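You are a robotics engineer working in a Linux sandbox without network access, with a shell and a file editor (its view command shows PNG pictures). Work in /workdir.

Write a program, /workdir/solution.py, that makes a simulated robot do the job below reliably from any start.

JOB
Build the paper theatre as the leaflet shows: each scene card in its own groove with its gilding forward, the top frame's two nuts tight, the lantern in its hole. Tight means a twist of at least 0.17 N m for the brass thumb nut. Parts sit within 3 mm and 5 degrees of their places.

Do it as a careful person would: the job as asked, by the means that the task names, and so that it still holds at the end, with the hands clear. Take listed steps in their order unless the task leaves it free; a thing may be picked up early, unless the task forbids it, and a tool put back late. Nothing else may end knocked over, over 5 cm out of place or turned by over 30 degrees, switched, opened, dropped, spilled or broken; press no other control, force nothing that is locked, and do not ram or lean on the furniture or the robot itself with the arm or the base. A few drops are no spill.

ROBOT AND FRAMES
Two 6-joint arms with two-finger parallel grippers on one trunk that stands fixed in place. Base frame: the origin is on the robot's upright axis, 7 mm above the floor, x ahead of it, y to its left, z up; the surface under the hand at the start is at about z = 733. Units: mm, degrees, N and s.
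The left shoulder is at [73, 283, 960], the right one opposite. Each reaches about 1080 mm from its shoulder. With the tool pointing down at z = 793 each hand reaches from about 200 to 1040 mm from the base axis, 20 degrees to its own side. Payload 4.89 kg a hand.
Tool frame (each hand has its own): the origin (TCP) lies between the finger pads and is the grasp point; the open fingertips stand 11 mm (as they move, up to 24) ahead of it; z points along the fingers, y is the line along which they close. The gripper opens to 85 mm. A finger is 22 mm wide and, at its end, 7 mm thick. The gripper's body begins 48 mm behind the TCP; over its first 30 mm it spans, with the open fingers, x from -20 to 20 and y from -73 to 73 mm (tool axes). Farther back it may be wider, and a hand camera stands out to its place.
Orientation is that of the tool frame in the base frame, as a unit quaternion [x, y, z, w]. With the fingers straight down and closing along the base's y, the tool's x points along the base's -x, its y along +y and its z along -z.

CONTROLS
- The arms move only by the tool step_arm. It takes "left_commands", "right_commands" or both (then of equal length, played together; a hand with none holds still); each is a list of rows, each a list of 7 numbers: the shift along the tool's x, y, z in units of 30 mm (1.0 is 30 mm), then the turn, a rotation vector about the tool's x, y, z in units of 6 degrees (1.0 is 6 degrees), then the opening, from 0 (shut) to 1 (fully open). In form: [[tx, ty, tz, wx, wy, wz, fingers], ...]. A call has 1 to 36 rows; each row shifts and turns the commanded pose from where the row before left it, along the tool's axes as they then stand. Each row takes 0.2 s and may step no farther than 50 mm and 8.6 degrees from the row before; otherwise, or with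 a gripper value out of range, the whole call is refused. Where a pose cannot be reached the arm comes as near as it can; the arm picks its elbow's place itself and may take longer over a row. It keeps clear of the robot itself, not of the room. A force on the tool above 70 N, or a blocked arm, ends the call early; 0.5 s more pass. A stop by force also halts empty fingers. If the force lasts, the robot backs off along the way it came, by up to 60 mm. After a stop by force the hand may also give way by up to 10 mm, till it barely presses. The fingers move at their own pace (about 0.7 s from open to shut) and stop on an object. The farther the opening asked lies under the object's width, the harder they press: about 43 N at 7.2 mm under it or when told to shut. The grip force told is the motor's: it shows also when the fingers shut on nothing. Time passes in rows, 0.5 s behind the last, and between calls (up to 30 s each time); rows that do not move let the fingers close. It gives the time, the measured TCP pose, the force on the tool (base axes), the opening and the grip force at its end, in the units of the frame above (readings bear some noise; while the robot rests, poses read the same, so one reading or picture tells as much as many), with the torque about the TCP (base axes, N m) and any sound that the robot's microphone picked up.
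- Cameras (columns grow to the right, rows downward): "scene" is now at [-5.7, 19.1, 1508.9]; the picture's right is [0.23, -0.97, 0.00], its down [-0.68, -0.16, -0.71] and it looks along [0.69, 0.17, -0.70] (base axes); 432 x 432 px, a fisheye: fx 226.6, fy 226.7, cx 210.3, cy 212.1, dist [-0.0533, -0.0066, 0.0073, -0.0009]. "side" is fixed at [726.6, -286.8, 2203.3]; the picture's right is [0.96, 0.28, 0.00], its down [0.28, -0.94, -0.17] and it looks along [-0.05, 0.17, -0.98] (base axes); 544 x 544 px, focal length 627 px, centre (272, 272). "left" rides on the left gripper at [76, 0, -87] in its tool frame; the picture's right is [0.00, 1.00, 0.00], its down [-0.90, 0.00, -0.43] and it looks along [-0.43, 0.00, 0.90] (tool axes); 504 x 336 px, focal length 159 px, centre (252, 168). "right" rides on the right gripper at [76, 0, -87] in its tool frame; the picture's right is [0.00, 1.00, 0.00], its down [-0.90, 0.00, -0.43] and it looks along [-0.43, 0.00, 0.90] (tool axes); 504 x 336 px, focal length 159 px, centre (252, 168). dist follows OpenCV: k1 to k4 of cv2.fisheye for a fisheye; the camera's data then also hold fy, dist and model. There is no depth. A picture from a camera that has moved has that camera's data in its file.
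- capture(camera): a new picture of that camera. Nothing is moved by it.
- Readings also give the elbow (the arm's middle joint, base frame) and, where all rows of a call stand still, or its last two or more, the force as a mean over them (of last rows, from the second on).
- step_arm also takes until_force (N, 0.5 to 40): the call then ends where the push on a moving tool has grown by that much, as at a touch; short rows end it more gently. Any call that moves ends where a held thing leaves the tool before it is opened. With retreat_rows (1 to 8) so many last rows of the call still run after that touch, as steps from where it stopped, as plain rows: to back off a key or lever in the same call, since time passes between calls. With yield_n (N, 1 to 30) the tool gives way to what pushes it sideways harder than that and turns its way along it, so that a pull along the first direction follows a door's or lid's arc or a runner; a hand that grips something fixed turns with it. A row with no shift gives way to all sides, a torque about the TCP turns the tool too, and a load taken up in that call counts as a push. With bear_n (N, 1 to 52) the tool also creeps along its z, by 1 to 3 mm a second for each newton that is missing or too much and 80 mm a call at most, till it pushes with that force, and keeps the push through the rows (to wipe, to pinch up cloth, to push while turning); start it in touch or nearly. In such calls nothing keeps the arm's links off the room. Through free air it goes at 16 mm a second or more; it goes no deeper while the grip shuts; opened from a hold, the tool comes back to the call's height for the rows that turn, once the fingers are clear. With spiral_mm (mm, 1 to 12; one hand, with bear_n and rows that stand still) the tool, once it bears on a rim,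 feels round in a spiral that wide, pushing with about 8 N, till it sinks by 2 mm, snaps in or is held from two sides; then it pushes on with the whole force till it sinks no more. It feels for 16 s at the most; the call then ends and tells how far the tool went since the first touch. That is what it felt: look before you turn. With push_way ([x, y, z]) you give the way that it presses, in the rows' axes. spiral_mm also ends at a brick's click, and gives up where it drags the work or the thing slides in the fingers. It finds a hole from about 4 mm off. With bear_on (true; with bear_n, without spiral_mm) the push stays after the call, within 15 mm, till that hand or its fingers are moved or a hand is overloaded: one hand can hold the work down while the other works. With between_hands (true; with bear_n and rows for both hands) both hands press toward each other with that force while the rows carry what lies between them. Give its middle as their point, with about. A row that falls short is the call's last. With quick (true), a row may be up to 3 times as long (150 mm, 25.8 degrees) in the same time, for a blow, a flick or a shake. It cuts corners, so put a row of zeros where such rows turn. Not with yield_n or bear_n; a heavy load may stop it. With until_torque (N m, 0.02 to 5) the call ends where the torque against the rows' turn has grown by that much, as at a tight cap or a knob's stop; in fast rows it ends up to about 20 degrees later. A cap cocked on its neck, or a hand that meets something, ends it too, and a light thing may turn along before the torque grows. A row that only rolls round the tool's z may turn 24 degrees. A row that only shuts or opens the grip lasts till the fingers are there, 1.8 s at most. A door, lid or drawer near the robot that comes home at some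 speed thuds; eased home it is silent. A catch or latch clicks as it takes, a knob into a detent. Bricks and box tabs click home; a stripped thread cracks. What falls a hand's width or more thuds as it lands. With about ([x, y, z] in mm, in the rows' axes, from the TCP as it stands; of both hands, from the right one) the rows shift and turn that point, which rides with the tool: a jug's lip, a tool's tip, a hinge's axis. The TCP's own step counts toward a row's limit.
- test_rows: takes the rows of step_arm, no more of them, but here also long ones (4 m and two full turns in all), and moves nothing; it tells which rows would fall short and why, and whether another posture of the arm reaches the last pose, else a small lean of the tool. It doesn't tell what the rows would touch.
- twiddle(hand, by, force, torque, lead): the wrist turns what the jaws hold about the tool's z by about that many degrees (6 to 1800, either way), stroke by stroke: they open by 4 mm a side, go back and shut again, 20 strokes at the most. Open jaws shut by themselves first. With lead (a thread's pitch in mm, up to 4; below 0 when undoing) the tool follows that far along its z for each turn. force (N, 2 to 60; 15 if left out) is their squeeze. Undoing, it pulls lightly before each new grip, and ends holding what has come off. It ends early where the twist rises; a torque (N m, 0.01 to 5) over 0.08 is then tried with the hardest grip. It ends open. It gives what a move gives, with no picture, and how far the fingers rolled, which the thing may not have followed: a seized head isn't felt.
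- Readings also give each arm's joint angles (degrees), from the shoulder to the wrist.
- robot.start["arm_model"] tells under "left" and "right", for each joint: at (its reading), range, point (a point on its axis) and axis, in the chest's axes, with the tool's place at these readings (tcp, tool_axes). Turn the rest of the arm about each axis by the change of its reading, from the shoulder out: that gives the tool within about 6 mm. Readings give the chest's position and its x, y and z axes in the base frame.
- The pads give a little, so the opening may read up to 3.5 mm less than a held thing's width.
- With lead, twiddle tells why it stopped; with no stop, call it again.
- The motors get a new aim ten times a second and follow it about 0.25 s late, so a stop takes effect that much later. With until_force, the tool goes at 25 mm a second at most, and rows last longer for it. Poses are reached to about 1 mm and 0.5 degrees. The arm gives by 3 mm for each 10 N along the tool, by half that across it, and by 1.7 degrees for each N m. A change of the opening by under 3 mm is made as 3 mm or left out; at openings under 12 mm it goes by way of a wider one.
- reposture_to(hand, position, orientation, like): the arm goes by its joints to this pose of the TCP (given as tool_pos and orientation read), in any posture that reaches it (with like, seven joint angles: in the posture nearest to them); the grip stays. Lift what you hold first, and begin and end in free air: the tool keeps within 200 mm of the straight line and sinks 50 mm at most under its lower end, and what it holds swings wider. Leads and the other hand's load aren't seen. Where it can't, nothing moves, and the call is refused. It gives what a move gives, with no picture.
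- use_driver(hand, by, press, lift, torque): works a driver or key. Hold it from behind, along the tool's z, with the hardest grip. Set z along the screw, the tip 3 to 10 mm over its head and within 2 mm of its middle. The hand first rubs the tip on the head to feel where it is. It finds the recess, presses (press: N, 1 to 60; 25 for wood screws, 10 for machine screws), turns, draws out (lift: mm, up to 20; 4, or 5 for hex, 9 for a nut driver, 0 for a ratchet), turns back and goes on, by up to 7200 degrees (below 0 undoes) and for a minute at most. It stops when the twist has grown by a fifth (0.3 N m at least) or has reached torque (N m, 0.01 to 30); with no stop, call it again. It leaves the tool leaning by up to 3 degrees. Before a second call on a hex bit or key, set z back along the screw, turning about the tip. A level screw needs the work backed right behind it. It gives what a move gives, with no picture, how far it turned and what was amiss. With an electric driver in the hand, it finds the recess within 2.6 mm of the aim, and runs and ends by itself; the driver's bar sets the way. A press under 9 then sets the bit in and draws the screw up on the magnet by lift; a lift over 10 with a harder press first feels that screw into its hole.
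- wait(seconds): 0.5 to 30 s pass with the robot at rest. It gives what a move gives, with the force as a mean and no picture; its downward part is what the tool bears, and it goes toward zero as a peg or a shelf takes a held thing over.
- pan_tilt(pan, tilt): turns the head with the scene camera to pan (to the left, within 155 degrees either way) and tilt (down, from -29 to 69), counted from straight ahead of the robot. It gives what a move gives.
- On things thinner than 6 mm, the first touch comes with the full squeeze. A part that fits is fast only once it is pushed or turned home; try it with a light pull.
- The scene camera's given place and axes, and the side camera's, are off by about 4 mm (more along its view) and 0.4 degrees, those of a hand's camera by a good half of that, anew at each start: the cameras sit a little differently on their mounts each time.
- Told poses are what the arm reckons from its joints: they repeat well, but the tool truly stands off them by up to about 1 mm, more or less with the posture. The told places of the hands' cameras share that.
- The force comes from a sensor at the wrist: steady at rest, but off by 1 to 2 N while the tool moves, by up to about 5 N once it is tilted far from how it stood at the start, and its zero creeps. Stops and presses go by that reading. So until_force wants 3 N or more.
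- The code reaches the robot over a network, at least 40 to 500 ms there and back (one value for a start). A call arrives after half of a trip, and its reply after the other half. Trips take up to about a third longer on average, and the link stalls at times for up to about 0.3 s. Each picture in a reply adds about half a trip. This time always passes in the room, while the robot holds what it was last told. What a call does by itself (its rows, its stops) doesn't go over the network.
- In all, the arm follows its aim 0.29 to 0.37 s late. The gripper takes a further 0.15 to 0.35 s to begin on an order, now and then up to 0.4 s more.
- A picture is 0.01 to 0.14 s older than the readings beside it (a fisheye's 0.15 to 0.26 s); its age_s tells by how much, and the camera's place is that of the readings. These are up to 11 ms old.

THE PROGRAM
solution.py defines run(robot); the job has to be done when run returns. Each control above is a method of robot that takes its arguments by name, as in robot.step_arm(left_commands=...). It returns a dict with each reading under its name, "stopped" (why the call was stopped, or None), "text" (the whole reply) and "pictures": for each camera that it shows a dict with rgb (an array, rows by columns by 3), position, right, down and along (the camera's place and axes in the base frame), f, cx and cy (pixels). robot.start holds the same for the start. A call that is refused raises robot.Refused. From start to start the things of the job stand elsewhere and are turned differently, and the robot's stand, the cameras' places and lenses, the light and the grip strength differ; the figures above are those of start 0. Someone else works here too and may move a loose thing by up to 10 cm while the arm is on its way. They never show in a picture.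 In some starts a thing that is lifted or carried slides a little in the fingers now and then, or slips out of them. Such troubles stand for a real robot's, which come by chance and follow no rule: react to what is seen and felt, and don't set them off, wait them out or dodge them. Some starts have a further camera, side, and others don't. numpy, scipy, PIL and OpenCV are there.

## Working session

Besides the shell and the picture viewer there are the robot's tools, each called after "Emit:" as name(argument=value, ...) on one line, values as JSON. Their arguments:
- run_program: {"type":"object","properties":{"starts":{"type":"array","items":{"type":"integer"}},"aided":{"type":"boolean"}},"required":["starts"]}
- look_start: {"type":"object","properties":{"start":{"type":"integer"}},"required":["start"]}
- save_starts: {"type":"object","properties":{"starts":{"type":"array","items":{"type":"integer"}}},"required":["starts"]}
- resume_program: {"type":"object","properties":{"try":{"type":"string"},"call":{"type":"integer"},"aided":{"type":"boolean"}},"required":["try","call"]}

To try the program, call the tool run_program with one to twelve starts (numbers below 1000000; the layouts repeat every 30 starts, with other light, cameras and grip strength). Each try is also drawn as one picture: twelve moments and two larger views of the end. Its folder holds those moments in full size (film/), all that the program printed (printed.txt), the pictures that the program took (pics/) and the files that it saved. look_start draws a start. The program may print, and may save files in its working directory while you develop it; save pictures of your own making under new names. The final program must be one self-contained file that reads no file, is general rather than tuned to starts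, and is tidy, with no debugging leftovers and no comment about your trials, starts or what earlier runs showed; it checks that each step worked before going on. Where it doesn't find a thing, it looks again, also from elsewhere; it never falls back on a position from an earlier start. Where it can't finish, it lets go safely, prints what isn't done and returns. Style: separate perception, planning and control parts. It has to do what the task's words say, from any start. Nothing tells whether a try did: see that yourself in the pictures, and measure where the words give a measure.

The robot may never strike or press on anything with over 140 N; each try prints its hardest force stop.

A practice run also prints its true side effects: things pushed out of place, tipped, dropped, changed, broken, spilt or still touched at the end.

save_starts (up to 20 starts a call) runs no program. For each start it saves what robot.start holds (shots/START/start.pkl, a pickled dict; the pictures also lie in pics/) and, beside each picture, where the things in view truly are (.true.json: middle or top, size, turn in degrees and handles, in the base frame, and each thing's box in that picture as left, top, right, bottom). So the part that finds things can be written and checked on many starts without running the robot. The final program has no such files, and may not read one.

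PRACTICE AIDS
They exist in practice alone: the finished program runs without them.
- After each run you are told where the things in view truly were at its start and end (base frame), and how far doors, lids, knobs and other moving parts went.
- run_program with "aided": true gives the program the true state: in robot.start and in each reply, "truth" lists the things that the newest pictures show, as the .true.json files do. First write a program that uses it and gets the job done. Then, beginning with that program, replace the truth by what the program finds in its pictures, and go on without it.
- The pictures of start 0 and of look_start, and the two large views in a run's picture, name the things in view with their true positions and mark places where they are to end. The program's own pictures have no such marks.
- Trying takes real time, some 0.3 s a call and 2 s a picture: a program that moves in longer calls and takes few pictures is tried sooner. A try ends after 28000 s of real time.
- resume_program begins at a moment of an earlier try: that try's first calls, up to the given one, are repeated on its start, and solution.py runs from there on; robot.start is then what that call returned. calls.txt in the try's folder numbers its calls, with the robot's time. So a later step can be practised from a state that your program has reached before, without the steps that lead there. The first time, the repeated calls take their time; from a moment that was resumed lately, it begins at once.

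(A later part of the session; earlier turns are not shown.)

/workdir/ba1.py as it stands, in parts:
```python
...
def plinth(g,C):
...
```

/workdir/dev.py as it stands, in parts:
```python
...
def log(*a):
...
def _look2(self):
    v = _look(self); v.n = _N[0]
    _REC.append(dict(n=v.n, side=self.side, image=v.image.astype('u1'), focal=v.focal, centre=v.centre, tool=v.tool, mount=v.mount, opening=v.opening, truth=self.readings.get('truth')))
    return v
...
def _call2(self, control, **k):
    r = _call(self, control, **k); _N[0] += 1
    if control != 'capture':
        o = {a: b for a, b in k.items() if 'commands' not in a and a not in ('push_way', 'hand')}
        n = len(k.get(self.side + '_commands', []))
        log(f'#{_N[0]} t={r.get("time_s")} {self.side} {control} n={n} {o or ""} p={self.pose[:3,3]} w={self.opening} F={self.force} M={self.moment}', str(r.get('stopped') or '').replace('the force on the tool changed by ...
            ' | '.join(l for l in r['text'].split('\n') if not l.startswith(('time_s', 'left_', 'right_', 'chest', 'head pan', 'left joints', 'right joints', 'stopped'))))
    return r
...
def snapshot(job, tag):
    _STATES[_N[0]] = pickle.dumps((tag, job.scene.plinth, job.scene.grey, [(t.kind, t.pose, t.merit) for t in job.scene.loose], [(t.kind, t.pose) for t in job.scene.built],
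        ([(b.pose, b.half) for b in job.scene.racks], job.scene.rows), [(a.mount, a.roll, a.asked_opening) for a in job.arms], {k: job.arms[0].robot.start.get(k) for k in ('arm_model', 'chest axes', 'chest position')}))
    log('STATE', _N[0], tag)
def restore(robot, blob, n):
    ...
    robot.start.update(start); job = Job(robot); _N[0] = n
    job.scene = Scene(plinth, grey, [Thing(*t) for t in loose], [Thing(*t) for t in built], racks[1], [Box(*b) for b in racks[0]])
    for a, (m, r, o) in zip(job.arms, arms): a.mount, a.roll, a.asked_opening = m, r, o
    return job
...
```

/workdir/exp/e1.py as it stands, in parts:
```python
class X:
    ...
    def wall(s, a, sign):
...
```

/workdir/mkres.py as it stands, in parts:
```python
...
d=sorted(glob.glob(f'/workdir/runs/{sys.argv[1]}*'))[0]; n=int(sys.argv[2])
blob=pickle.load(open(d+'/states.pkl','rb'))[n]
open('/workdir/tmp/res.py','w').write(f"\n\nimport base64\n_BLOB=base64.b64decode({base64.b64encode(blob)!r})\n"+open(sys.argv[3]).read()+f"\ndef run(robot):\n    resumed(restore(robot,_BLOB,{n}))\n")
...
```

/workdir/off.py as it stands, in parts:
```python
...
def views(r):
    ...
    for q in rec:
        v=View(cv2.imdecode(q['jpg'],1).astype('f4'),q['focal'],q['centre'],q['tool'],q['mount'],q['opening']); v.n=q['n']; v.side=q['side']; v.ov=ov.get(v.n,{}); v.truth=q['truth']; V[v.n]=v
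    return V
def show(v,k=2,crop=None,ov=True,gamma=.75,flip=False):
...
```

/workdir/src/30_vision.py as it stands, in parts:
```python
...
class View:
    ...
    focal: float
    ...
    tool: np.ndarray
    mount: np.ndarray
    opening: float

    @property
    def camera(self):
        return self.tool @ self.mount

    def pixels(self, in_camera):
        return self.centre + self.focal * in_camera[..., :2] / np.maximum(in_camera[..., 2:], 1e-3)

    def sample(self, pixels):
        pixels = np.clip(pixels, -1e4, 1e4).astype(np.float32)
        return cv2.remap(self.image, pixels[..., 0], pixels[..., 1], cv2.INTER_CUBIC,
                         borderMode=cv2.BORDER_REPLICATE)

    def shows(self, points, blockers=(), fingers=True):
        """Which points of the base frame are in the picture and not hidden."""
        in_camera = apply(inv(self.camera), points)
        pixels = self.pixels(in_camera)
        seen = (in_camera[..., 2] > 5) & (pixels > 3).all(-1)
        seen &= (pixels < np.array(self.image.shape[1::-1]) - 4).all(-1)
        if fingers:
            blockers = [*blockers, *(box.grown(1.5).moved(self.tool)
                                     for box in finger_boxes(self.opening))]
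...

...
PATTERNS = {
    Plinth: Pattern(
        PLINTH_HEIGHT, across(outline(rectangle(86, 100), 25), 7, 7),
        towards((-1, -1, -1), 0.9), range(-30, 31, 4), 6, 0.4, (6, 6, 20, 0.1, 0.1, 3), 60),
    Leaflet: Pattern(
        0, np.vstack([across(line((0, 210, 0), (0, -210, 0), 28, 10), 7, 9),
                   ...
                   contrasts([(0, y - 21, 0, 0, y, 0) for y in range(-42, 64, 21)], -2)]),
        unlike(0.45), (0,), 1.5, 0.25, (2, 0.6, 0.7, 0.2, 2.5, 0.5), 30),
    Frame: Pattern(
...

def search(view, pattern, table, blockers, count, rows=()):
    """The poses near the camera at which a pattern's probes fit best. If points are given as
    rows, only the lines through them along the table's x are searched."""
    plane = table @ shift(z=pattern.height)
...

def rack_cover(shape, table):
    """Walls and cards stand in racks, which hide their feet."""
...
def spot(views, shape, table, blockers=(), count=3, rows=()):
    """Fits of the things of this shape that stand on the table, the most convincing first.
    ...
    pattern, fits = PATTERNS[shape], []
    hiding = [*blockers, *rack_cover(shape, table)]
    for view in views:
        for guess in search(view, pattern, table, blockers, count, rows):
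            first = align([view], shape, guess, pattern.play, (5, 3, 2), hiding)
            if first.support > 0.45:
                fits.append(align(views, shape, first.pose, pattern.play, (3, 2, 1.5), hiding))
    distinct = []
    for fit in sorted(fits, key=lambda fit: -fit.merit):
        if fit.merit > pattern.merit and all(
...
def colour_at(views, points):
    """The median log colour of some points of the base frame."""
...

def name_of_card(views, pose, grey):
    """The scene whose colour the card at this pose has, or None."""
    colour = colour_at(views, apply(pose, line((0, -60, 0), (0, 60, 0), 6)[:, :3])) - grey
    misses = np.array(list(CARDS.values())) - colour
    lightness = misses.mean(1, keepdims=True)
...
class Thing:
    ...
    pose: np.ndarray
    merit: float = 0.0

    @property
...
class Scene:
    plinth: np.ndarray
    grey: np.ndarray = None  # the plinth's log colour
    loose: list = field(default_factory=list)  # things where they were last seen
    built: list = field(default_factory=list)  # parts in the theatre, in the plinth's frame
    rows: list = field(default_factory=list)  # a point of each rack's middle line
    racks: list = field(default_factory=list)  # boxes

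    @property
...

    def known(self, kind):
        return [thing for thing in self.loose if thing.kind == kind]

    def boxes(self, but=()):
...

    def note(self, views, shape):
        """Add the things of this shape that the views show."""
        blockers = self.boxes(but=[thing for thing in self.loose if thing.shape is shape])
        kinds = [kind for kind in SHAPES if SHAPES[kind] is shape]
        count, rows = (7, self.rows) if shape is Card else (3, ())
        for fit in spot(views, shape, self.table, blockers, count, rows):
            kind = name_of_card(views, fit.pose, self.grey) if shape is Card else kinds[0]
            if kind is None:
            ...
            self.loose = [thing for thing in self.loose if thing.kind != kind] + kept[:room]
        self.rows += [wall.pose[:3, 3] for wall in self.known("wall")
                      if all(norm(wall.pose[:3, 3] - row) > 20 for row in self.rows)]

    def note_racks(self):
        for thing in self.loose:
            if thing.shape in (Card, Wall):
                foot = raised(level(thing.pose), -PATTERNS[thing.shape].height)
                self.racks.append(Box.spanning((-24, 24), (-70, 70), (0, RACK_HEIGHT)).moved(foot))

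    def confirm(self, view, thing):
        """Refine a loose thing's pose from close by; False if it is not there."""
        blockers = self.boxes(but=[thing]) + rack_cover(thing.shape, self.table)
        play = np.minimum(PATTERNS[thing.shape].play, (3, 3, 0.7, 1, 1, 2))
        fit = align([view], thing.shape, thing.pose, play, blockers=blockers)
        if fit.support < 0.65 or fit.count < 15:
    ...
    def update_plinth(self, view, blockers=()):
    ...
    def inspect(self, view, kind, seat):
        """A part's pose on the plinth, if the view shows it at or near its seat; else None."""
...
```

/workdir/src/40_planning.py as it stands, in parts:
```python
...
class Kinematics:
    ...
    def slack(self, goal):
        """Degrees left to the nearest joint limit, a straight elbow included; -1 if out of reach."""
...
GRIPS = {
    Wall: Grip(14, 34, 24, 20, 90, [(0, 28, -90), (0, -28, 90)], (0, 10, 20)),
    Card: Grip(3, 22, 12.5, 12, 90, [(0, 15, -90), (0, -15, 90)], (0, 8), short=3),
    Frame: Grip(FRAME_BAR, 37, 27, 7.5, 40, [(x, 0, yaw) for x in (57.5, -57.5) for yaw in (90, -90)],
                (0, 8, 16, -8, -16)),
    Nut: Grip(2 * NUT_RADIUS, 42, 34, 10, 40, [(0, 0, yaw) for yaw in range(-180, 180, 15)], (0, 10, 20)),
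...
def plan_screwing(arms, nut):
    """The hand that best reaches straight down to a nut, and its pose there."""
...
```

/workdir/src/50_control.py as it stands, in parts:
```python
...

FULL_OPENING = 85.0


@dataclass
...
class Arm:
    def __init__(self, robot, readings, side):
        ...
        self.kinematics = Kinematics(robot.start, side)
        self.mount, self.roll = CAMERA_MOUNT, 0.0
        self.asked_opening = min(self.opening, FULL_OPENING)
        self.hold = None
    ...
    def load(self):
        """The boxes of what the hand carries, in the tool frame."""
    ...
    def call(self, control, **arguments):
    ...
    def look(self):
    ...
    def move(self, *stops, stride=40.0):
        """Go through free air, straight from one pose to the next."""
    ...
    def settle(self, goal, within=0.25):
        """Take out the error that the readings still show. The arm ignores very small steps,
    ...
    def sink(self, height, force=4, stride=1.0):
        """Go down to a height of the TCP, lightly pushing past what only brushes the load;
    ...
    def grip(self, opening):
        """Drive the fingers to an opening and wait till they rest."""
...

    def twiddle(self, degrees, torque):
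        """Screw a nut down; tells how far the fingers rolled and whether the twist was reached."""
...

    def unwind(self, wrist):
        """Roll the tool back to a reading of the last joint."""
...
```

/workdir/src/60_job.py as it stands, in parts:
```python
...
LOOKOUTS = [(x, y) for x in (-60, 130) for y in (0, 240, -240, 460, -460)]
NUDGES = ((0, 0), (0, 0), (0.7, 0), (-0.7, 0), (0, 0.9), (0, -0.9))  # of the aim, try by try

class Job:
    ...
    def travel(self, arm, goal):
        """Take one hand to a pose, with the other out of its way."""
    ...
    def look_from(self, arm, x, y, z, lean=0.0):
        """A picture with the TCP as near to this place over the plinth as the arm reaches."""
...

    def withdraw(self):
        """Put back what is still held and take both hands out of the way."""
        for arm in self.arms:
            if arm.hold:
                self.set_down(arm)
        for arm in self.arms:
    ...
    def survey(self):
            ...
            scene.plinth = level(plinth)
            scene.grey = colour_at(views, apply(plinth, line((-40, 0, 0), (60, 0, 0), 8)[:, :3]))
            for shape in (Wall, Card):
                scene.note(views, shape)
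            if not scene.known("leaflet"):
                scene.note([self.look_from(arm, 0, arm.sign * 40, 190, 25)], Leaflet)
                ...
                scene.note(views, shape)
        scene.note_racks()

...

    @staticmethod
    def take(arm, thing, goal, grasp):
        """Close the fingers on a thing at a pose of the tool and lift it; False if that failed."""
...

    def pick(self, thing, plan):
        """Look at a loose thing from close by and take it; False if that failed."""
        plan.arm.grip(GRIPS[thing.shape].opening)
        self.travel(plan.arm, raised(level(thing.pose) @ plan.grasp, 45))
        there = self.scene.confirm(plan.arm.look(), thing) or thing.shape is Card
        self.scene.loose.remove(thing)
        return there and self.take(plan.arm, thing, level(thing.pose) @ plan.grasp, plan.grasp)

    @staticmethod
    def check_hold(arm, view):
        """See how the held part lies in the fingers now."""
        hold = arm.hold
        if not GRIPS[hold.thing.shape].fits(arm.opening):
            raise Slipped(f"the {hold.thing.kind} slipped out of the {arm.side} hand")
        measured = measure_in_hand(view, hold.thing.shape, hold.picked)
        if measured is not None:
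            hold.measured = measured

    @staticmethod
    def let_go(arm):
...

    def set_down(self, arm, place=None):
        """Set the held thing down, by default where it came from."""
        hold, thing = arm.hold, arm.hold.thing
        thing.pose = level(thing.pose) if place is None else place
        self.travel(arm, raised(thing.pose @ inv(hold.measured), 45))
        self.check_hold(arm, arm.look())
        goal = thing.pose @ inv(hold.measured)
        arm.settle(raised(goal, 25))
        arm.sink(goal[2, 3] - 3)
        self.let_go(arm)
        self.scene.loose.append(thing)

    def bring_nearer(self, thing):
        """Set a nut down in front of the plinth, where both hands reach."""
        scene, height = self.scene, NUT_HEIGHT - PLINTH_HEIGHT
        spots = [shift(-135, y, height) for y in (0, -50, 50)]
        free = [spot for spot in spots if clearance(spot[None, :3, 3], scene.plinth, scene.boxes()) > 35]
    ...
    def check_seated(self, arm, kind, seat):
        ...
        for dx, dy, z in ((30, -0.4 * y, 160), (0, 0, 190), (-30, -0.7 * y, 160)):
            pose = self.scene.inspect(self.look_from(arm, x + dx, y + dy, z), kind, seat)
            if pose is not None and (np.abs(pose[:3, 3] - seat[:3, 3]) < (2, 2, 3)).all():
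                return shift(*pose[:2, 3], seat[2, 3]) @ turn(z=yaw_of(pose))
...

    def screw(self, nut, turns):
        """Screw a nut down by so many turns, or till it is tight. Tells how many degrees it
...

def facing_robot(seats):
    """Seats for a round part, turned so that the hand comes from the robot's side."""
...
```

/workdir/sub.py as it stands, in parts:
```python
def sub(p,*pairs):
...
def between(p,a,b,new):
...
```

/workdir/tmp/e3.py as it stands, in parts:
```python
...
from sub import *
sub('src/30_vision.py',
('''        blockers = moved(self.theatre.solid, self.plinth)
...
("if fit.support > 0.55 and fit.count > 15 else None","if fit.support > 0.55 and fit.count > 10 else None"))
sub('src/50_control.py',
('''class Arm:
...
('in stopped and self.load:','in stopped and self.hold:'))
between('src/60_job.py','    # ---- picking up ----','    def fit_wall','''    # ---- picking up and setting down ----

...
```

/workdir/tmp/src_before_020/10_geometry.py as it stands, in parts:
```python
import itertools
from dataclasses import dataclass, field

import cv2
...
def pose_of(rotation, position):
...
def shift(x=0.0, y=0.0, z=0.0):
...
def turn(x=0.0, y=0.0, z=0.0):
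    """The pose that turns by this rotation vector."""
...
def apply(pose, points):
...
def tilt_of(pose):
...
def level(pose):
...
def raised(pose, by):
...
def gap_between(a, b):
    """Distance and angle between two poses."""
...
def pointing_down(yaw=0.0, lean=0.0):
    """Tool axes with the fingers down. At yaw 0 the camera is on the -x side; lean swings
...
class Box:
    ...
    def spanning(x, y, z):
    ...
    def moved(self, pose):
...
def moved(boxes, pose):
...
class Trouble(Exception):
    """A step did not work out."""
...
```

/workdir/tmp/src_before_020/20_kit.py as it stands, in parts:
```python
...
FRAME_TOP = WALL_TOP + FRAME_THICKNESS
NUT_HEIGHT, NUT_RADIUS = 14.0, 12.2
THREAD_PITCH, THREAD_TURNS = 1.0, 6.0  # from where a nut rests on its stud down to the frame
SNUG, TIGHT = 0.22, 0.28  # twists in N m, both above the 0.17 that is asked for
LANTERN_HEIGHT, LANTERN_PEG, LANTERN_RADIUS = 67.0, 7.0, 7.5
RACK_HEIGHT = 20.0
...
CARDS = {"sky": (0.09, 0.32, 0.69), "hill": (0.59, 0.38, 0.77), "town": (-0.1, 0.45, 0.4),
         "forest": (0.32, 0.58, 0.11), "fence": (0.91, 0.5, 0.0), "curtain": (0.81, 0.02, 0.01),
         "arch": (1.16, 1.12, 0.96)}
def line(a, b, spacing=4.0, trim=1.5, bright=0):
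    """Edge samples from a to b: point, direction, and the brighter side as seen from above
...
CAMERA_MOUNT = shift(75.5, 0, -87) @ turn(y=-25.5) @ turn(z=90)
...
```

View /workdir/tmp/a.png

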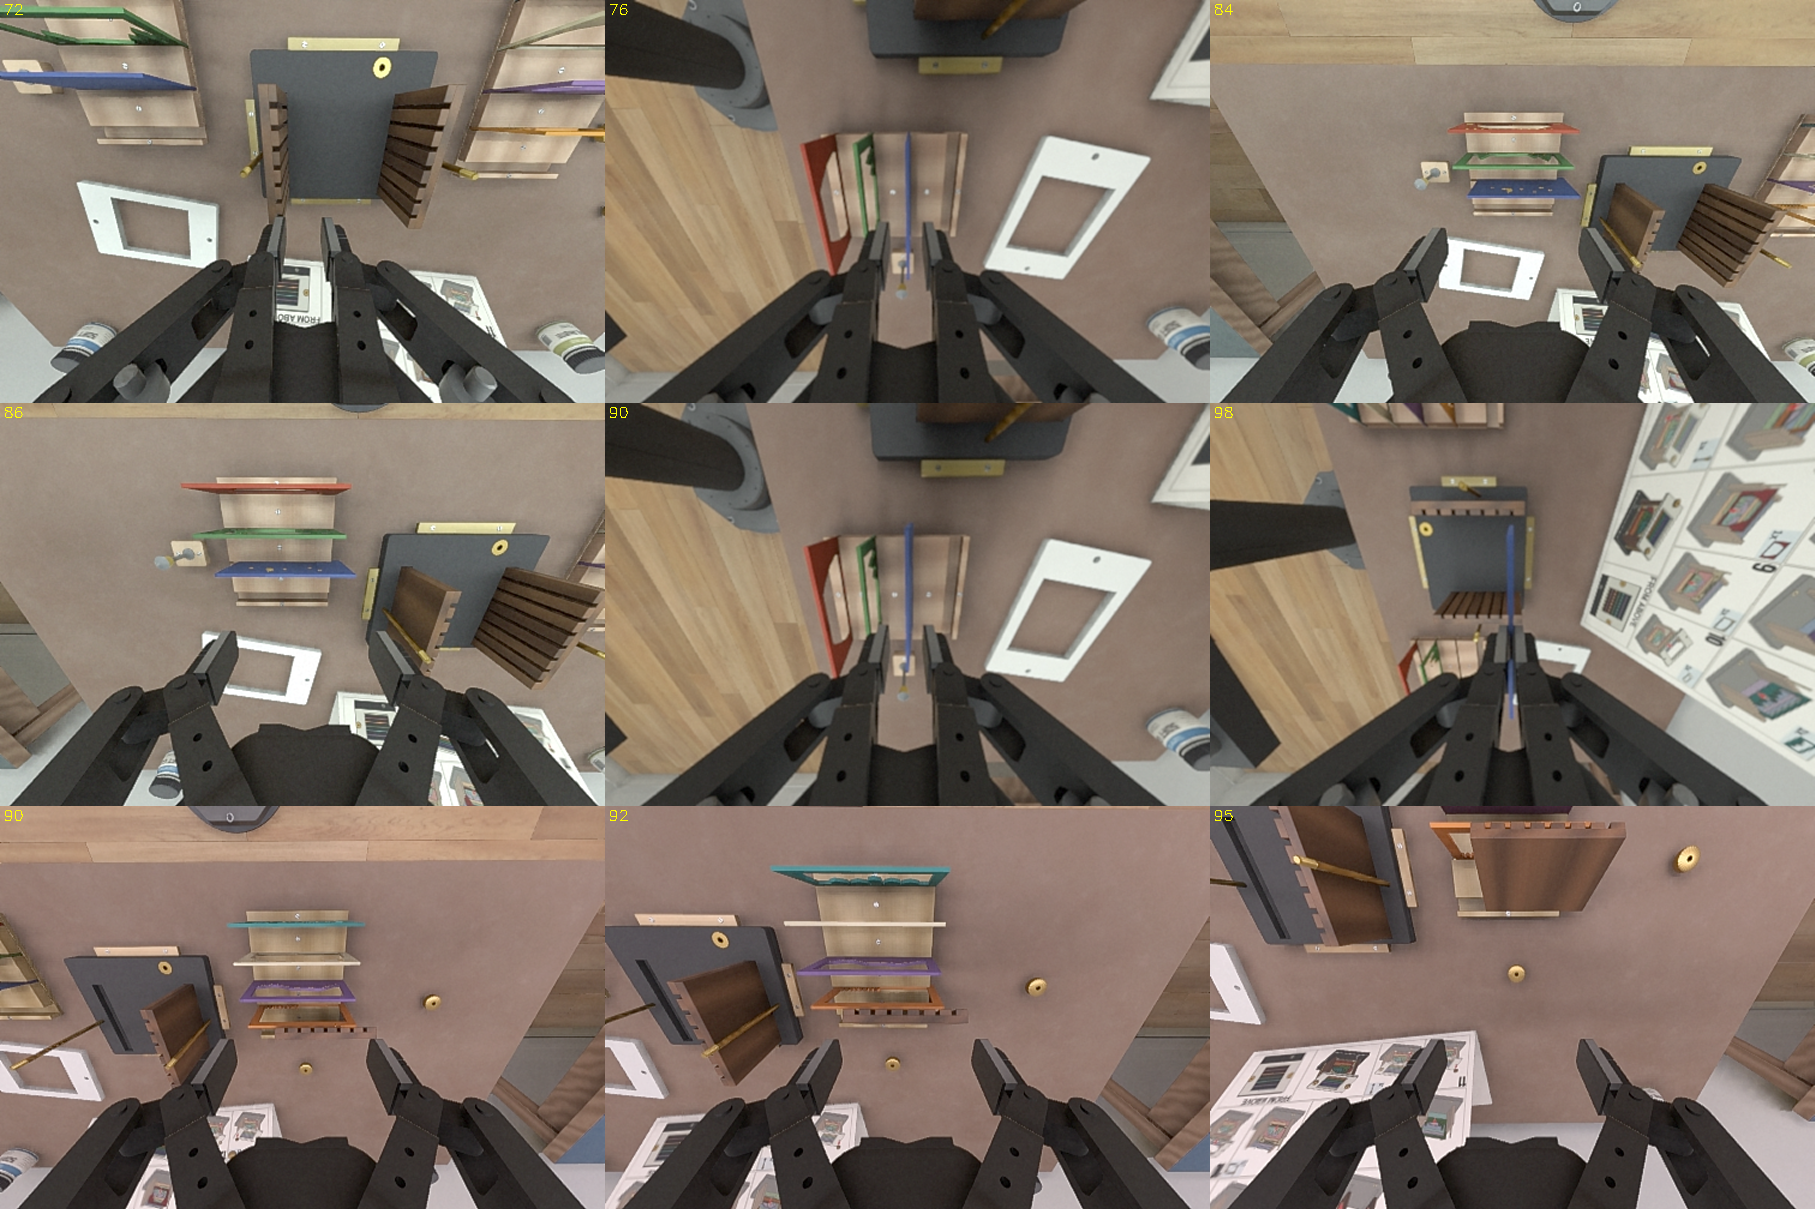

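```bash
cd /workdir && grep -c INHAND runs/02[01]*/log.txt | tr '\n' ' '; grep "INHAND.* None" runs/01[6-9]*/log.txt runs/02[01]*/log.txt | cut -c1-170; cat t4.py; cat tr.py; grep -B3 INHAND runs/02[01]*/log.txt | grep -o "fit [A-Za-z]* .*sup=[0-9.]*" | awk '{print $2, $NF}' | sort | awk -F'[ =]' '{a[$1]=a[$1]" "$3} END{for(k in a) print k, substr(a[k],1,100)}'
```

```text
runs/020_start10/log.txt:2 runs/020_start11/log.txt:4 runs/020_start7/log.txt:21 runs/020_start9/log.txt:20 runs/021_start10/log.txt:17 runs/021_start11/log.txt:24 runs/021_start12/log.txt:17 runs/021_start13/log.txt:18 runs/021_start14/log.txt:15 runs/021_start15/log.txt:18 runs/021_start16/log.txt:17 runs/021_start17/log.txt:9 runs/017_start5/log.txt:INHAND Card 257 None
runs/017_start5/log.txt:INHAND Card 269 None
runs/017_start5/log.txt:INHAND Card 281 None
runs/017_start5/log.txt:INHAND Card 293 None
runs/017_start5/log.txt:INHAND Card 305 None
runs/018_start9/log.txt:INHAND Frame 314 None TRUE frame off [-1.98  0.21 -4.28] tilt 4 est 
# offline: survey on stored views, errors against truth
import sys
from off import *
def survey(d):
    V=views(os.path.basename(d)); s=startno(d); P0=true_plinth(s); sc=None; vs=list(V.values())
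    for h in('right','left'):
        a=[v for v in vs if v.side==h and v.n<24 and v.opening>80 and v.n>4 and tilt_of(v.tool)<5][:4]
        if d.split('/')[-1].startswith('010'): a=a[:3]
        m=calibrate_mount(a)
        for v in a: v.mount=m
        P=spot(a[:1],Plinth,shift(z=735))[0].pose
        r,P=calibrate_roll(a,P)
        for v in a: v.tool=v.tool@turn(z=r)
        sc=sc or Scene(level(P)); sc.plinth=level(P)
        sc.grey=colour_at(a,apply(P,line((-40,0,0),(60,0,0),8)[:,:3]))
        for shape in (Wall,Card): sc.note(a,shape)
    out=[]
    T={t['name'].split()[0]:t for t in things(s)}
    for k in CARDS:
        th=sc.known(k)
        if not th: out.append(f'{k} MISSING'); continue
        e=(apply(th[0].pose,(0,0,-43))-T[k]['centre'])@sc.plinth[:3,:3]
        out.append(f'{k} {th[0].merit:.0f}({e[0]:.1f},{e[1]:.1f})')
    print(os.path.basename(d),*out,flush=True)
for a in sys.argv[1:]:
    for d in sorted(glob.glob(f'runs/{a}*')): survey(d)
# tr.py RUN word... : truth of things along a run
import sys
from off import *
V=views(sys.argv[1]); last={}
for n,v in V.items():
    t=v.truth
    if not t: continue
    out=[]
    for x in (t['things'] if isinstance(t,dict) else t):
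        if any(w in x['name'] for w in sys.argv[2:]):
            d=(x['name'].split()[-1],[int(c) for c in x['centre']],x['yaw'],x['tilt'])
            if str(d) not in last: last[str(d)]=1; out.append(d)
    if out: print(n,*out)
Wall  0.73 0.76 0.76 0.77 0.77 0.78 0.78 0.79 0.79 0.80 0.80 0.80 0.81 0.81 0.81 0.82 0.83 0.83 0.83 0.84
Frame  0.41 0.53 0.55 0.63 0.71 0.77 0.77 0.79 0.79 0.79 0.79 0.80 0.80 0.80 0.80 0.81 0.81 0.82 0.82 0.82
Lantern  0.55 0.62 0.62 0.62 0.62 0.65 0.65 0.65 0.68 0.70 0.70 0.70 0.70 0.72 0.72 0.72 0.75 0.78 0.78 0.80
Card  0.65 0.66 0.66 0.66 0.66 0.66 0.66 0.66 0.66 0.66 0.68 0.74 0.74 0.74 0.74 0.76 0.77 0.77 0.77 0.77
Nut  0.67 0.69 0.72 0.72 0.72 0.72 0.77 0.77 0.77 0.77 0.77 0.77 0.77 0.77 0.77 0.79 0.79 0.79 0.79 0.79
```

```bash
cd /workdir && cat > t8.py <<'E'
# free-lateral card spotting vs truth
import sys,re,time
from off import *
import dataclasses
PATTERNS[Card]=dataclasses.replace(PATTERNS[Card],play=(2,float(sys.argv[1]),0.7,0.2,2.5,0.5))
for d in sorted(glob.glob('runs/02[01]*')):
    r=os.path.basename(d); V=views(r); L=open(d+'/log.txt').read()
    st=pickle.load(open(d+'/states.pkl','rb')); tag,plinth,grey,loose,built,racks,arms,start=pickle.loads(st[min(st)])
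    pairs=[eval(m) for m in re.findall(r'spot \w+ (\[\d+, \d+\])',L)]
    if r=='020_start10': pairs=[p for p in pairs if p[0]==90]
    for p in pairs:
        vs=[V[k] for k in p]; sc=Scene(plinth,grey); t0=time.time()
        T=[t for v in vs for t in (v.truth['things'] if isinstance(v.truth,dict) else v.truth)]
        out=[]
        for f in spot(vs,Card,sc.table,[Box.spanning((-86,86),(-80,80),(0,88)).moved(plinth)],7):
            k=name_of_card(vs,f.pose,grey); t=[t for t in T if t['name'].split()[0]==k]
            if t:
                e=(apply(f.pose,(0,0,-43))-t[0]['centre'])@plinth[:3,:3]
                out.append(f"{k} {f.merit:.0f}({e[0]:.1f},{e[1]:.1f}) sd{f.spread[1]:.2f} lean {tilt_of(f.pose):.1f}/{t[0]['tilt']}")
        print(r,p,f'{time.time()-t0:.1f}s',*out,sep=' | ',flush=True)
E
python3 t8.py 4
```

```text
020_start10 | [90, 92] | 0.7s | hill 230(0.7,-0.6) sd0.24 lean 0.4/0 | arch 230(0.0,-0.4) sd0.29 lean 1.1/2 | fence 210(0.2,-0.6) sd0.26 lean 3.6/4 | town 180(0.5,-0.0) sd0.24 lean 0.1/0
020_start9 | [342, 344] | 0.7s | forest 112(6.4,181.1) sd0.29 lean 4.4/0 | forest 69(-68.8,-130.0) sd1.16 lean 6.2/0 | arch 44(133.1,36.2) sd0.53 lean 3.1/0 | arch 32(-43.5,222.0) sd0.35 lean 0.9/0
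021_start11 | [193, 195] | 0.7s | forest 162(1.1,0.5) sd0.29 lean 4.6/4 | curtain 156(1.1,0.3) sd0.27 lean 0.6/1 | arch 122(147.4,-475.6) sd0.45 lean 5.1/2
021_start11 | [206, 208] | 0.7s | curtain 152(1.1,0.2) sd0.28 lean 0.5/1 | forest 132(0.4,-0.3) sd0.32 lean 7.2/4 | arch 93(146.4,-483.7) sd0.46 lean 3.1/2 | arch 88(52.3,-442.1) sd0.34 lean 0.0/2 | arch 60(-108.8,-502.5) sd0.31 lean 0.5/2
021_start12 | [199, 201] | 0.7s | fence 230(-0.3,0.1) sd0.27 lean 3.5/4 | arch 182(-0.5,-0.4) sd0.25 lean 1.5/2
021_start13 | [292, 294] | 0.6s | arch 52(240.6,12.1) sd0.79 lean 1.2/0 | arch 44(201.3,-12.5) sd0.87 lean 4.9/0 | forest 32(2.3,-220.6) sd0.50 lean 0.3/0
021_start14 | [286, 288] | 0.7s | arch 40(335.0,-18.4) sd1.00 lean 4.0/0
021_start15 | [203, 205] | 0.6s | fence 230(0.4,0.4) sd0.24 lean 1.0/1 | arch 174(0.8,0.4) sd0.28 lean 1.6/2
021_start16 | [329, 331] | 0.7s | forest 66(9.3,287.5) sd0.62 lean 4.7/0
021_start17 | [84, 86] | 0.7s | sky 232(0.2,-1.3) sd0.30 lean 3.9/4 | curtain 196(0.1,-0.3) sd0.28 lean 1.5/1 | forest 150(0.2,-2.1) sd0.42 lean 2.9/0
021_start17 | [187, 189] | 0.7s | forest 226(0.9,-1.0) sd0.28 lean 0.3/0 | fence 180(-117.6,-471.0) sd0.27 lean 1.5/1 | hill 36(-15.7,-512.6) sd0.31 lean 1.9/0
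021_start17 | [192, 194] | 0.7s | forest 184(0.9,-1.1) sd0.33 lean 0.2/0 | fence 180(-117.7,-471.0) sd0.30 lean 1.6/1 | hill 60(-22.5,-481.7) sd0.38 lean 0.0/0
021_start17 | [197, 199] | 0.7s | arch 86(279.3,-215.4) sd0.87 lean 3.6/2 | arch 86(269.2,-306.8) sd0.63 lean 2.4/2 | arch 43(298.0,-340.0) sd0.46 lean 0.8/2
021_start17 | [202, 204] | 0.7s | forest 203(0.9,-0.8) sd0.54 lean 0.1/0 | fence 157(-117.6,-470.7) sd0.49 lean 1.6/1
021_start17 | [208, 210] | 0.7s | hill 219(-0.1,1.1) sd0.63 lean 0.2/0 | fence 190(-2.1,-4.6) sd0.84 lean 2.3/1 | arch 150(-1.8,0.4) sd0.63 lean 0.8/2 | forest 147(0.6,-0.9) sd0.72 lean 0.1/0 | town 134(0.4,0.6) sd0.52 lean 0.0/0
021_start17 | [214, 216] | 0.6s
021_start17 | [220, 222] | 0.6s | fence 52(2.8,-40.5) sd1.33 lean 4.2/1 | arch 51(336.6,-312.5) sd0.45 lean 2.0/2 | fence 44(18.4,-64.4) sd0.85 lean 0.1/1 | arch 36(320.7,-123.7) sd0.42 lean 0.7/2 | arch 35(284.3,-119.5) sd0.41 lean 0.5/2 | arch 30(271.3,-235.3) sd0.47 lean 0.1/2
021_start17 | [225, 227] | 0.6s | fence 228(0.6,0.0) sd0.26 lean 1.9/1 | hill 210(-0.1,0.7) sd0.27 lean 0.4/0 | arch 208(-0.6,0.0) sd0.31 lean 1.0/2 | town 174(-0.0,0.5) sd0.24 lean 0.4/0
021_start17 | [230, 232] | 0.6s | fence 116(0.2,-0.0) sd0.27 lean 1.0/1 | arch 42(330.3,-245.0) sd1.02 lean 1.8/2 | arch 41(280.2,-75.1) sd0.47 lean 1.1/2
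021_start17 | [235, 237] | 0.6s | fence 201(0.3,-1.0) sd0.71 lean 1.3/1 | arch 171(-1.0,-0.7) sd0.66 lean 0.9/2 | town 101(0.2,-0.5) sd0.70 lean 0.2/0 | hill 97(-2.1,38.4) sd0.75 lean 2.4/0
021_start17 | [240, 242] | 0.5s
```

```bash
cd /workdir && for r in 025_start14 023_start13 023_start1; do echo == $r; grep twiddle runs/$r/log.txt | sed 's/p=.*M=\[[^]]*\]//; s/ n=0//' | cut -c1-260 | tail -14; done; cat runs/0[12]*/log.txt | grep twiddle | sed 's/.*M=\[[^]]*\]//; s/[0-9.]\+/N/g' | sort | uniq -c | sort -rn | cut -c1-330
```

```text
== 025_start14
#370 t=1116.4 right twiddle {'by': 290, 'lead': 1.0, 'torque': 0.1}   fingers rolled: 290.0 | strokes: 4
== 023_start13
== 023_start1
    134   fingers rolled: N | strokes: N
     92  the twist at the wrist rose to the torque asked for fingers rolled: N | strokes: N
      1  it turns too hard, or the strokes slip, at about N N m fingers rolled: N | strokes: Ngrep: runs/023_start13/log.txt: No such file or directory
grep: runs/023_start1/log.txt: No such file or directory
```

```bash
cd /workdir && ls runs/022_start14 runs/023_start13 exp; for r in 022_start14 023_start14 023_start13 023_start1 025_start14; do echo == $r; cut -c1-220 runs/$r/printed.txt | tail -16; done; grep twiddle runs/021_start14/log.txt | sed 's/p=.*M=\[[^]]*\]//; s/ n=0//; s/the twist at the wrist//' | cut -c1-200
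```

```text
exp:
chk.py
drop.py
e1.py
e2.py
e3.py
e4.py
nut1.py
nut2.py
nut3.py
nut4.py
tq.py

runs/022_start14:
calls.txt
film
film.png
log.txt
pics
printed.txt
solution.py
states.pkl
views.pkl

runs/023_start13:
calls.txt
film
film.png
pics
printed.txt
solution.py
== 022_start14
start -26.6 [-0.15 -0.01  0.02] [([-141.0, 856.0], 77.0), ([-316.0, 857.0], 103.0)]
grip 24.8 21.5 [ 0.7  1.2 -0.6] [-0.11  0.09  0.03]
[np.float64(0.13), np.float64(0.09), np.float64(0.11), np.float64(0.09), np.float64(0.07), np.float64(0.03), np.float64(0.08), np.float64(0.11)] [([-141.0, 856.0], 75.0), ([-316.0, 857.0], 103.0)]
None [-0.03 -0.02  0.14] 26.9 [([-141.0, 856.0], 72.0), ([-316.0, 857.0], 103.0)]
open [-0.09  0.01  0.04]
grip 24.8 21.6 [ 0.5  0.9 -0.9] [-0.06  0.06  0.08]
[np.float64(0.12), np.float64(0.14), np.float64(0.11), np.float64(0.1), np.float64(0.04), np.float64(0.08), np.float64(0.1), np.float64(0.13)] [([-141.0, 856.0], 71.0), ([-316.0, 857.0], 103.0)]
None [-0.09  0.02  0.14] 30.9 [([-141.0, 856.0], 69.0), ([-316.0, 857.0], 103.0)]
open [-0.13  0.03  0.01]
30 0.22 None 120.0 3 65.5 [([-141.0, 856.0], 68.0), ([-316.0, 857.0], 103.0)]
45 0.22 the twist at the wrist rose to the torque asked for 108.0 4 74.4 [([-141.0, 856.0], 67.0), ([-316.0, 857.0], 103.0)]
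45 0.25 None 120.0 2 133.8 [([-141.0, 856.0], 66.0), ([-316.0, 857.0], 103.0)]
45 0.3 None 120.0 2 134.0 [([-141.0, 856.0], 65.0), ([-316.0, 857.0], 103.0)]
45 0.4 None 120.0 2 134.0 [([-141.0, 856.0], 64.0), ([-316.0, 857.0], 103.0)]
== 023_start14
0 17.7 11.2 0.0
0.5 0.1 0.0 43.2
0 16.7 15.4 0.0
== 023_start13
0 16.7 17.2 0.0
0.5 0.0 0.1 43.1
0 17.6 16.9 0.0
== 023_start1
0 26.5 28.4 0.0
0.5 0.2 0.1 42.7
0 24.9 26.9 0.0
== 025_start14
start -2.8 0.04 103.0
(290.0, False) 173.0
grip 24.8 21.6 [0.3 1.6 0.1]
-2/170:0.03 -6/167:0.01 -9/164:0.03 -12/161:0.03 -14/158:0.07 -18/155:0.01 -21/152:0.05 -24/149:0.06 -27/146:0.05 -30/143:0.07 -33/140:0.06 -36/137:0.04 -39/134:0.03 -42/131:0.05 -45/128:0.07 -48/125:0.07 -50/122:0.08 -5
2 stopped in row 21 (right hand) 40 -0.07 86.0
2 None 72 0.07 84.0
8 stopped in row 2 (right hand): 1 -0.04 83.0
8 None 96 0.17 79.0
24 stopped in row 2 (right hand): 7 -0.16 96.0
24 stopped in row 3 (right hand): 23 -0.17 98.0
0.5 stopped in row 23 (right hand) 11 -0.05 95.0
0.5 stopped in row 29 (right hand) 13 -0.04 93.0
#366 t=772.1 right twiddle {'by': 720, 'lead': 1.0, 'torque': 0.22}   fingers rolled: 720.0 | strokes: 6
#368 t=825.4 right twiddle {'by': 720, 'lead': 1.0, 'torque': 0.22}   fingers rolled: 720.0 | strokes: 6
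#370 t=855.8 right twiddle {'by': 360, 'lead': 1.0, 'torque': 0.22}   fingers rolled: 360.0 | strokes: 4
#379 t=920.0 right twiddle {'by': 720, 'lead': 1.0, 'torque': 0.22}   fingers rolled: 720.0 | strokes: 6
#381 t=973.9 right twiddle {'by': 720, 'lead': 1.0, 'torque': 0.22}   fingers rolled: 720.0 | strokes: 6
#383 t=1026.6 right twiddle {'by': 720, 'lead': 1.0, 'torque': 0.22}   fingers rolled: 720.0 | strokes: 6
#385 t=1068.9 right twiddle {'by': 720, 'lead': 1.0, 'torque': 0.22}   rose to the torque asked for fingers rolled: 323.0 | strokes: 5
#386 t=1076.4 right twiddle {'by': 45, 'lead': 1.0, 'torque': 0.28}   fingers rolled: 45.0 | strokes: 1
#394 t=1134.6 right twiddle {'by': 720, 'lead': 1.0, 'torque': 0.22}   rose to the torque asked for fingers rolled: 332.0 | strokes: 7
#395 t=1142.5 right twiddle {'by': 45, 'lead': 1.0, 'torque': 0.28}   fingers rolled: 45.0 | strokes: 1
#403 t=1192.6 right twiddle {'by': 720, 'lead': 1.0, 'torque': 0.22}   rose to the torque asked for fingers rolled: 100.0 | strokes: 5
#404 t=1200.5 right twiddle {'by': 45, 'lead': 1.0, 'torque': 0.28}   fingers rolled: 45.0 | strokes: 1
#416 t=1259.8 right twiddle {'by': 720, 'lead': 1.0, 'torque': 0.22}   rose to the torque asked for fingers rolled: 321.0 | strokes: 5
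#417 t=1267.1 right twiddle {'by': 45, 'lead': 1.0, 'torque': 0.28}   fingers rolled: 45.0 | strokes: 1
#425 t=1341.5 right twiddle {'by': 720, 'lead': 1.0, 'torque': 0.22}   rose to the torque asked for fingers rolled: 386.0 | strokes: 8
#426 t=1349.1 right twiddle {'by': 45, 'lead': 1.0, 'torque': 0.28}   fingers rolled: 45.0 | strokes: 1
#435 t=1404.2 right twiddle {'by': 720, 'lead': 1.0, 'torque': 0.22}   rose to the torque asked for fingers rolled: 332.0 | strokes: 5
#436 t=1412.0 right twiddle {'by': 45, 'lead': 1.0, 'torque': 0.28}   fingers rolled: 45.0 | strokes: 1
#444 t=1463.1 right twiddle {'by': 720, 'lead': 1.0, 'torque': 0.22}  it turns too hard, or the strokes slip, at about 0.20 N m fingers rolled: 99.0 | strokes: 5
#446 t=1541.1 right twiddle {'by': 720, 'lead': 1.0, 'torque': 0.22}   fingers rolled: 720.0 | strokes: 9
#448 t=1585.6 right twiddle {'by': 720, 'lead': 1.0, 'torque': 0.22}   rose to the torque asked for fingers rolled: 277.0 | strokes: 5
#449 t=1593.1 right twiddle {'by': 45, 'lead': 1.0, 'torque': 0.28}   fingers rolled: 45.0 | strokes: 1
#462 t=1626.9 right twiddle {'by': 720, 'lead': 1.0, 'torque': 0.22}   rose to the torque asked for fingers rolled: 1.0 | strokes: 2
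#463 t=1634.8 right twiddle {'by': 45, 'lead': 1.0, 'torque': 0.28}   fingers rolled: 45.0 | strokes: 1
```

```bash
cd /workdir && cp -r src tmp/src_before_027 && cat > tmp/ed.py <<'E'
from sub import *
sub('src/10_geometry.py',("import itertools\n","import itertools\nimport re\n"))
sub('src/20_kit.py',("SNUG, TIGHT = 0.22, 0.28  # twists in N m, both above the 0.17 that is asked for",
 "TIGHT = 0.18  # N m; the twist that a nut has to show, a little above the 0.17 that is asked for\nTIGHTEST = 0.28  # N m; a tight nut is turned on up to this twist, or till the fingers slip"))
sub('src/30_vision.py',
("""    mount: np.ndarray
    opening: float
""","""    mount: np.ndarray
    opening: float
    grey: np.ndarray = None  # the plinth's log colour as this camera shows it
"""),
('''def name_of_card(views, pose, grey):''','''def name_of_card(views, pose):'''),
("line((0, -60, 0), (0, 60, 0), 6)[:, :3])) - grey\n    misses = np.array(list(CARDS.values())) - colour",
 "line((0, -60, 0), (0, 60, 0), 6)[:, :3]))\n    misses = np.array(list(CARDS.values())) - (colour - views[0].grey)"),
("(2, 0.6, 0.7, 0.2, 2.5, 0.5), 30)","(2, 4, 0.7, 0.2, 2.5, 0.5), 30)"),
("""    hiding = [*blockers, *rack_cover(shape, table)]
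""","""    hiding, play = [*blockers, *rack_cover(shape, table)], list(pattern.play)
    if len(rows):
        play[1] = ROW_PLAY
"""),
("guess, pattern.play, (5, 3, 2)","guess, play, (5, 3, 2)"),
("first.pose, pattern.play, (3, 2, 1.5)","first.pose, play, (3, 2, 1.5)"),
("""

def search(view, pattern,""","""ROW_PLAY = 0.6  # how far a card may stand aside from where it is expected in its rack


def search(view, pattern,"""),
("    merit: float = 0.0\n","    merit: float = 0.0  # of its sighting; 0 if it may have moved since\n"),
("    grey: np.ndarray = None  # the plinth's log colour\n",""),
("""    rows: list = field(default_factory=list)  # a point of each rack's middle line
    racks: list = field(default_factory=list)  # boxes
""","""    slots: list = field(default_factory=list)  # parts as they first stood in their racks
"""),
("""    def known(self, kind):
        return [thing for thing in self.loose if thing.kind == kind]
""","""    @property
    def racks(self):
        rack = Box.spanning((-24, 24), (-70, 70), (0, RACK_HEIGHT))
        return [rack.moved(raised(slot.pose, -PATTERNS[slot.shape].height))
                for slot in self.slots if slot.shape in (Wall, Card)]

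    def known(self, kind):
        return [thing for thing in self.loose if thing.kind == kind and thing.merit > 0]

    def resting_place(self, thing):
        \"\"\"Where a thing can be put back: in its rack, or else where it was picked up.\"\"\"
        places = [slot.pose for slot in self.slots if slot.kind == thing.kind] or [level(thing.pose)]
        return min(places, key=lambda place: gap_between(place, thing.pose)[0])

    def doubt(self, fallen):
        \"\"\"A thing that fell may have pushed those beside it.\"\"\"
        for thing in self.loose:
            if gap_between(thing.pose, fallen.pose)[0] < 55:
                thing.merit = 0.0
"""),
('''    def note(self, views, shape):
        """Add the things of this shape that the views show."""''','''    def note(self, views, shape, rows=()):
        """Add the things of this shape that the views show."""'''),
("""        count, rows = (7, self.rows) if shape is Card else (3, ())
        for fit in spot(views, shape, self.table, blockers, count, rows):
            kind = name_of_card(views, fit.pose, self.grey) if""","""        for fit in spot(views, shape, self.table, blockers, max(3, len(kinds)), rows):
            kind = name_of_card(views, fit.pose) if"""),
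("""        self.rows += [wall.pose[:3, 3] for wall in self.known("wall")
                      if all(norm(wall.pose[:3, 3] - row) > 20 for row in self.rows)]

    def note_racks(self):
        for thing in self.loose:
            if thing.shape in (Card, Wall):
                foot = raised(level(thing.pose), -PATTERNS[thing.shape].height)
                self.racks.append(Box.spanning((-24, 24), (-70, 70), (0, RACK_HEIGHT)).moved(foot))
""","""
    def note_slots(self):
        self.slots = [Thing(thing.kind, level(thing.pose))
                      for thing in self.loose if thing.shape in (Wall, Card, Lantern)]
"""),
("""        play = np.minimum(PATTERNS[thing.shape].play, (3, 3, 0.7, 1, 1, 2))
""","""        aside = ROW_PLAY if thing.shape is Card else 3  # a card is seen edge-on
        play = np.minimum(PATTERNS[thing.shape].play, (3, aside, 0.7, 1, 1, 2))
"""))
sub('src/50_control.py',
("self.mount, self.roll = CAMERA_MOUNT, 0.0","self.mount, self.roll, self.grey = CAMERA_MOUNT, 0.0, None"),
("""self.mount,
                    self.opening)""","""self.mount,
                    self.opening, self.grey)"""),
("""    @property
    def force(self):
        return np.array(self.readings[f"{self.side}_wrist_force"], float)

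    @property
    def moment(self):
        return np.array(self.readings[f"{self.side}_moment"], float)

""",""))
between('src/50_control.py',"    def twiddle(","    def unwind(",'''    def twiddle(self, degrees, torque, squeeze):
        """Screw a nut down till the twist reaches the torque. Tells how far the fingers rolled
        and the twist that stopped them, 0 if none did."""
        reply = self.call("twiddle", hand=self.side, by=degrees, lead=THREAD_PITCH, torque=torque,
                          force=squeeze)
        self.asked_opening = self.opening
        stopped = reply["stopped"] or ""
        slipping = re.search(r"at about ([\\d.]+) N m", stopped)
        twist = float(slipping[1]) if slipping else torque * ("rose to the torque" in stopped)
        return reply["fingers rolled"], twist

''')
sub('src/60_job.py',
("NUDGES = ((0, 0), (0, 0), (0.7, 0), (-0.7, 0), (0, 0.9), (0, -0.9))  # of the aim, try by try",
 "# Shifts of the aim, try by try, for a part that does not go in.\nNUDGES = ((0, 0), (0, 0), (0.7, 0), (-0.7, 0), (0, 1), (0, -1), (0, 2.2), (0, -2.2))"),
("""            scene.grey = colour_at(views, apply(plinth, line((-40, 0, 0), (60, 0, 0), 8)[:, :3]))
            for shape in (Wall, Card):
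                scene.note(views, shape)
""","""            scene.note(views, Wall)
            scene.note(views, Card, rows=[wall.pose[:3, 3] for wall in scene.known("wall")])
"""),
("""            for view in views:
                view.tool = view.tool @ turn(z=arm.roll)
            scene.plinth = level(plinth)
""","""            for view in views:
                view.tool = view.tool @ turn(z=arm.roll)
            arm.grey = colour_at(views, apply(plinth, line((-40, 0, 0), (60, 0, 0), 8)[:, :3]))
            for view in views:
                view.grey = arm.grey
            scene.plinth = level(plinth)
"""),
("scene.note_racks()","scene.note_slots()"),
('''    def withdraw(self):''','''    def arm_for(self, x, y, z, rather):
        """The arm that reaches this place over the plinth; if both or neither do, the one given."""
        place = self.scene.plinth @ shift(x, y, z) @ pointing_down()
        return max((rather, *self.arms), key=lambda arm: arm.kinematics.slack(place) > 10)

    def withdraw(self):'''),
('''        """See how the held part lies in the fingers now."""''','''        """See how the held part lies in the fingers now; False if it is not seen there."""'''),
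("""            hold.measured = measured
""","""            hold.measured = measured
        return measured is not None
"""),
("""            pose = self.scene.inspect(self.look_from(arm, x + dx, y + dy, z), kind, seat)
""","""            arm = self.arm_for(x + dx, y + dy, z, rather=arm)
            pose = self.scene.inspect(self.look_from(arm, x + dx, y + dy, z), kind, seat)
"""),
("""                for arm in self.arms:
                    arm.hold = None
""","""                scene.doubt(thing)
                for arm in self.arms:
                    arm.hold = None
"""))
between('src/60_job.py',"    def pick(","    @staticmethod\n    def check_hold",'''    def pick(self, thing, plan):
        """Look at a loose thing from close by and take it; False if that failed."""
        arm = plan.arm
        arm.grip(GRIPS[thing.shape].opening)
        self.travel(arm, raised(level(thing.pose) @ plan.grasp, 45))
        there = self.scene.confirm(arm.look(), thing) or thing.shape is Card
        self.scene.loose.remove(thing)
        if not there or not self.take(arm, thing, level(thing.pose) @ plan.grasp, plan.grasp):
            return False
        if thing.shape in (Frame, Nut) and not self.check_hold(arm, arm.look()):
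            self.set_down(arm)  # it was shifted after the look
        return arm.hold is not None

''')
between('src/60_job.py',"    def set_down(","    def bring_nearer(",'''    def set_down(self, arm, place=None):
        """Set the held thing down, by default where it came from."""
        hold, kind = arm.hold, arm.hold.thing.kind
        place = self.scene.resting_place(hold.thing) if place is None else place
        self.travel(arm, raised(place @ inv(hold.measured), 45))
        self.check_hold(arm, arm.look())
        for dx in (0, 0.8, -0.8, 1.6, -1.6, 2.4, -2.4):  # feeling for the rack's slot
            goal = place @ shift(dx) @ inv(hold.measured)
            arm.settle(raised(goal, 25))
            arm.sink(goal[2, 3] - 3)
            if arm.pose[2, 3] < goal[2, 3] + 8:
                break
        self.let_go(arm)
        self.scene.loose.append(Thing(kind, place))

''')
between('src/60_job.py',"    def screw(","def facing_robot(",'''    def screw(self, nut, turns, squeeze):
        """Screw a nut down by so many turns, or till it is tight; tells whether it is."""
        scene, lowest = self.scene, FRAME_TOP + NUT_HEIGHT
        arm, pose = plan_screwing(self.arms, scene.plinth @ nut.pose)
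        arm.grip(GRIPS[Nut].opening)
        self.travel(arm, raised(pose, 35))
        scene.update_plinth(arm.look())
        pose = shift(*apply(scene.plinth, nut.pose[:3, 3])[:2] - pose[:2, 3], 0) @ pose
        arm.settle(raised(pose, 15), 0.6)
        wrist, offset, tight = arm.wrist, pose[2, 3] - nut.pose[2, 3], False
        for left in range(360 * turns, 0, -720):
            arm.move(pose_of(arm.pose[:3, :3], (*pose[:2, 3], offset + nut.pose[2, 3])), stride=6)
            rolled, twist = arm.twiddle(min(left, 720), TIGHT, squeeze)
            nut.pose[2, 3] = max(lowest, nut.pose[2, 3] - THREAD_PITCH * rolled / 360)
            if twist >= TIGHT:
                nut.pose[2, 3], tight = lowest, True
                arm.twiddle(90, TIGHTEST, HARD_SQUEEZE)
                break
        arm.move(raised(arm.pose, 30), stride=10)
        arm.unwind(wrist)
        return tight

    def tighten_nuts(self):
        """The studs stand outside the walls, so that one nut alone would lever the frame up.
        Both are run down to a turn short, and then tightened in turn, twice over."""
        first, second = (part for part in self.scene.built if part.shape is Nut)
        for nut in (first, second):
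            self.screw(nut, int(THREAD_TURNS) - 1, LIGHT_SQUEEZE)
        tight = {}
        for count, nut in enumerate((second, first) * 3, 1):
            tight[nut] = self.screw(nut, 5, HARD_SQUEEZE)
            if count >= 4 and all(tight.values()):
                return
        raise Trouble("a nut turns without getting tight")


''')
sub('src/50_control.py',("FULL_OPENING = 85.0\n","FULL_OPENING = 85.0\nLIGHT_SQUEEZE, HARD_SQUEEZE = 15, 60  # N\n"))
# dev hooks
sub('dev.py',
("F={self.force} M={self.moment}","F={np.array(self.readings[self.side+\"_wrist_force\"])} M={np.array(self.readings[self.side+\"_moment\"])} G={self.readings[self.side+\"_gripper_force\"]}"),
("job.scene.plinth, job.scene.grey,","job.scene.plinth, [a.grey for a in job.arms],"),
("([(b.pose, b.half) for b in job.scene.racks], job.scene.rows)","[(t.kind, t.pose) for t in job.scene.slots]"),
("Scene(plinth, grey, [Thing(*t) for t in loose], [Thing(*t) for t in built], racks[1], [Box(*b) for b in racks[0]])",
 "Scene(plinth, [Thing(*t) for t in loose], [Thing(*t) for t in built], [Thing(*t) for t in racks] if isinstance(racks, list) else [])\n    if not isinstance(racks, list): job.scene.note_slots()\n    for k, a in enumerate(job.arms): a.grey = grey[k] if isinstance(grey, list) else grey"),
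("opening=v.opening, truth","opening=v.opening, grey=v.grey, truth"))
sub('off.py',("v.truth=q['truth'];","v.truth=q['truth']; v.grey=q.get('grey');"))
E
./py tmp/ed.py && ./build.sh && grep -n "ROW_PLAY" -B3 -A3 src/30_vision.py | head -20
```

```text
244-        np.vstack([across(circle(0, 0, z, LANTERN_RADIUS, 8), 4, 4) for z in (-7, -60)]),
245-        towards((-1, 0, 1), 0.2), (0,), 2, 0.7, (2, 2, 1, 1, 1, 0.1), 30),
246-}
247:ROW_PLAY = 0.6  # how far a card may stand aside from where it is expected in its rack
248-
249-
250-def search(view, pattern, table, blockers, count, rows=()):
--
286-    pattern, fits = PATTERNS[shape], []
287-    hiding, play = [*blockers, *rack_cover(shape, table)], list(pattern.play)
288-    if len(rows):
289:        play[1] = ROW_PLAY
290-    for view in views:
291-        for guess in search(view, pattern, table, blockers, count, rows):
292-            first = align([view], shape, guess, play, (5, 3, 2), hiding)
--
405-    def confirm(self, view, thing):
406-        """Refine a loose thing's pose from close by; False if it is not there."""
407-        blockers = self.boxes(but=[thing]) + rack_cover(thing.shape, self.table)
408:        aside = ROW_PLAY if thing.shape is Card else 3  # a card is seen edge-on
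```

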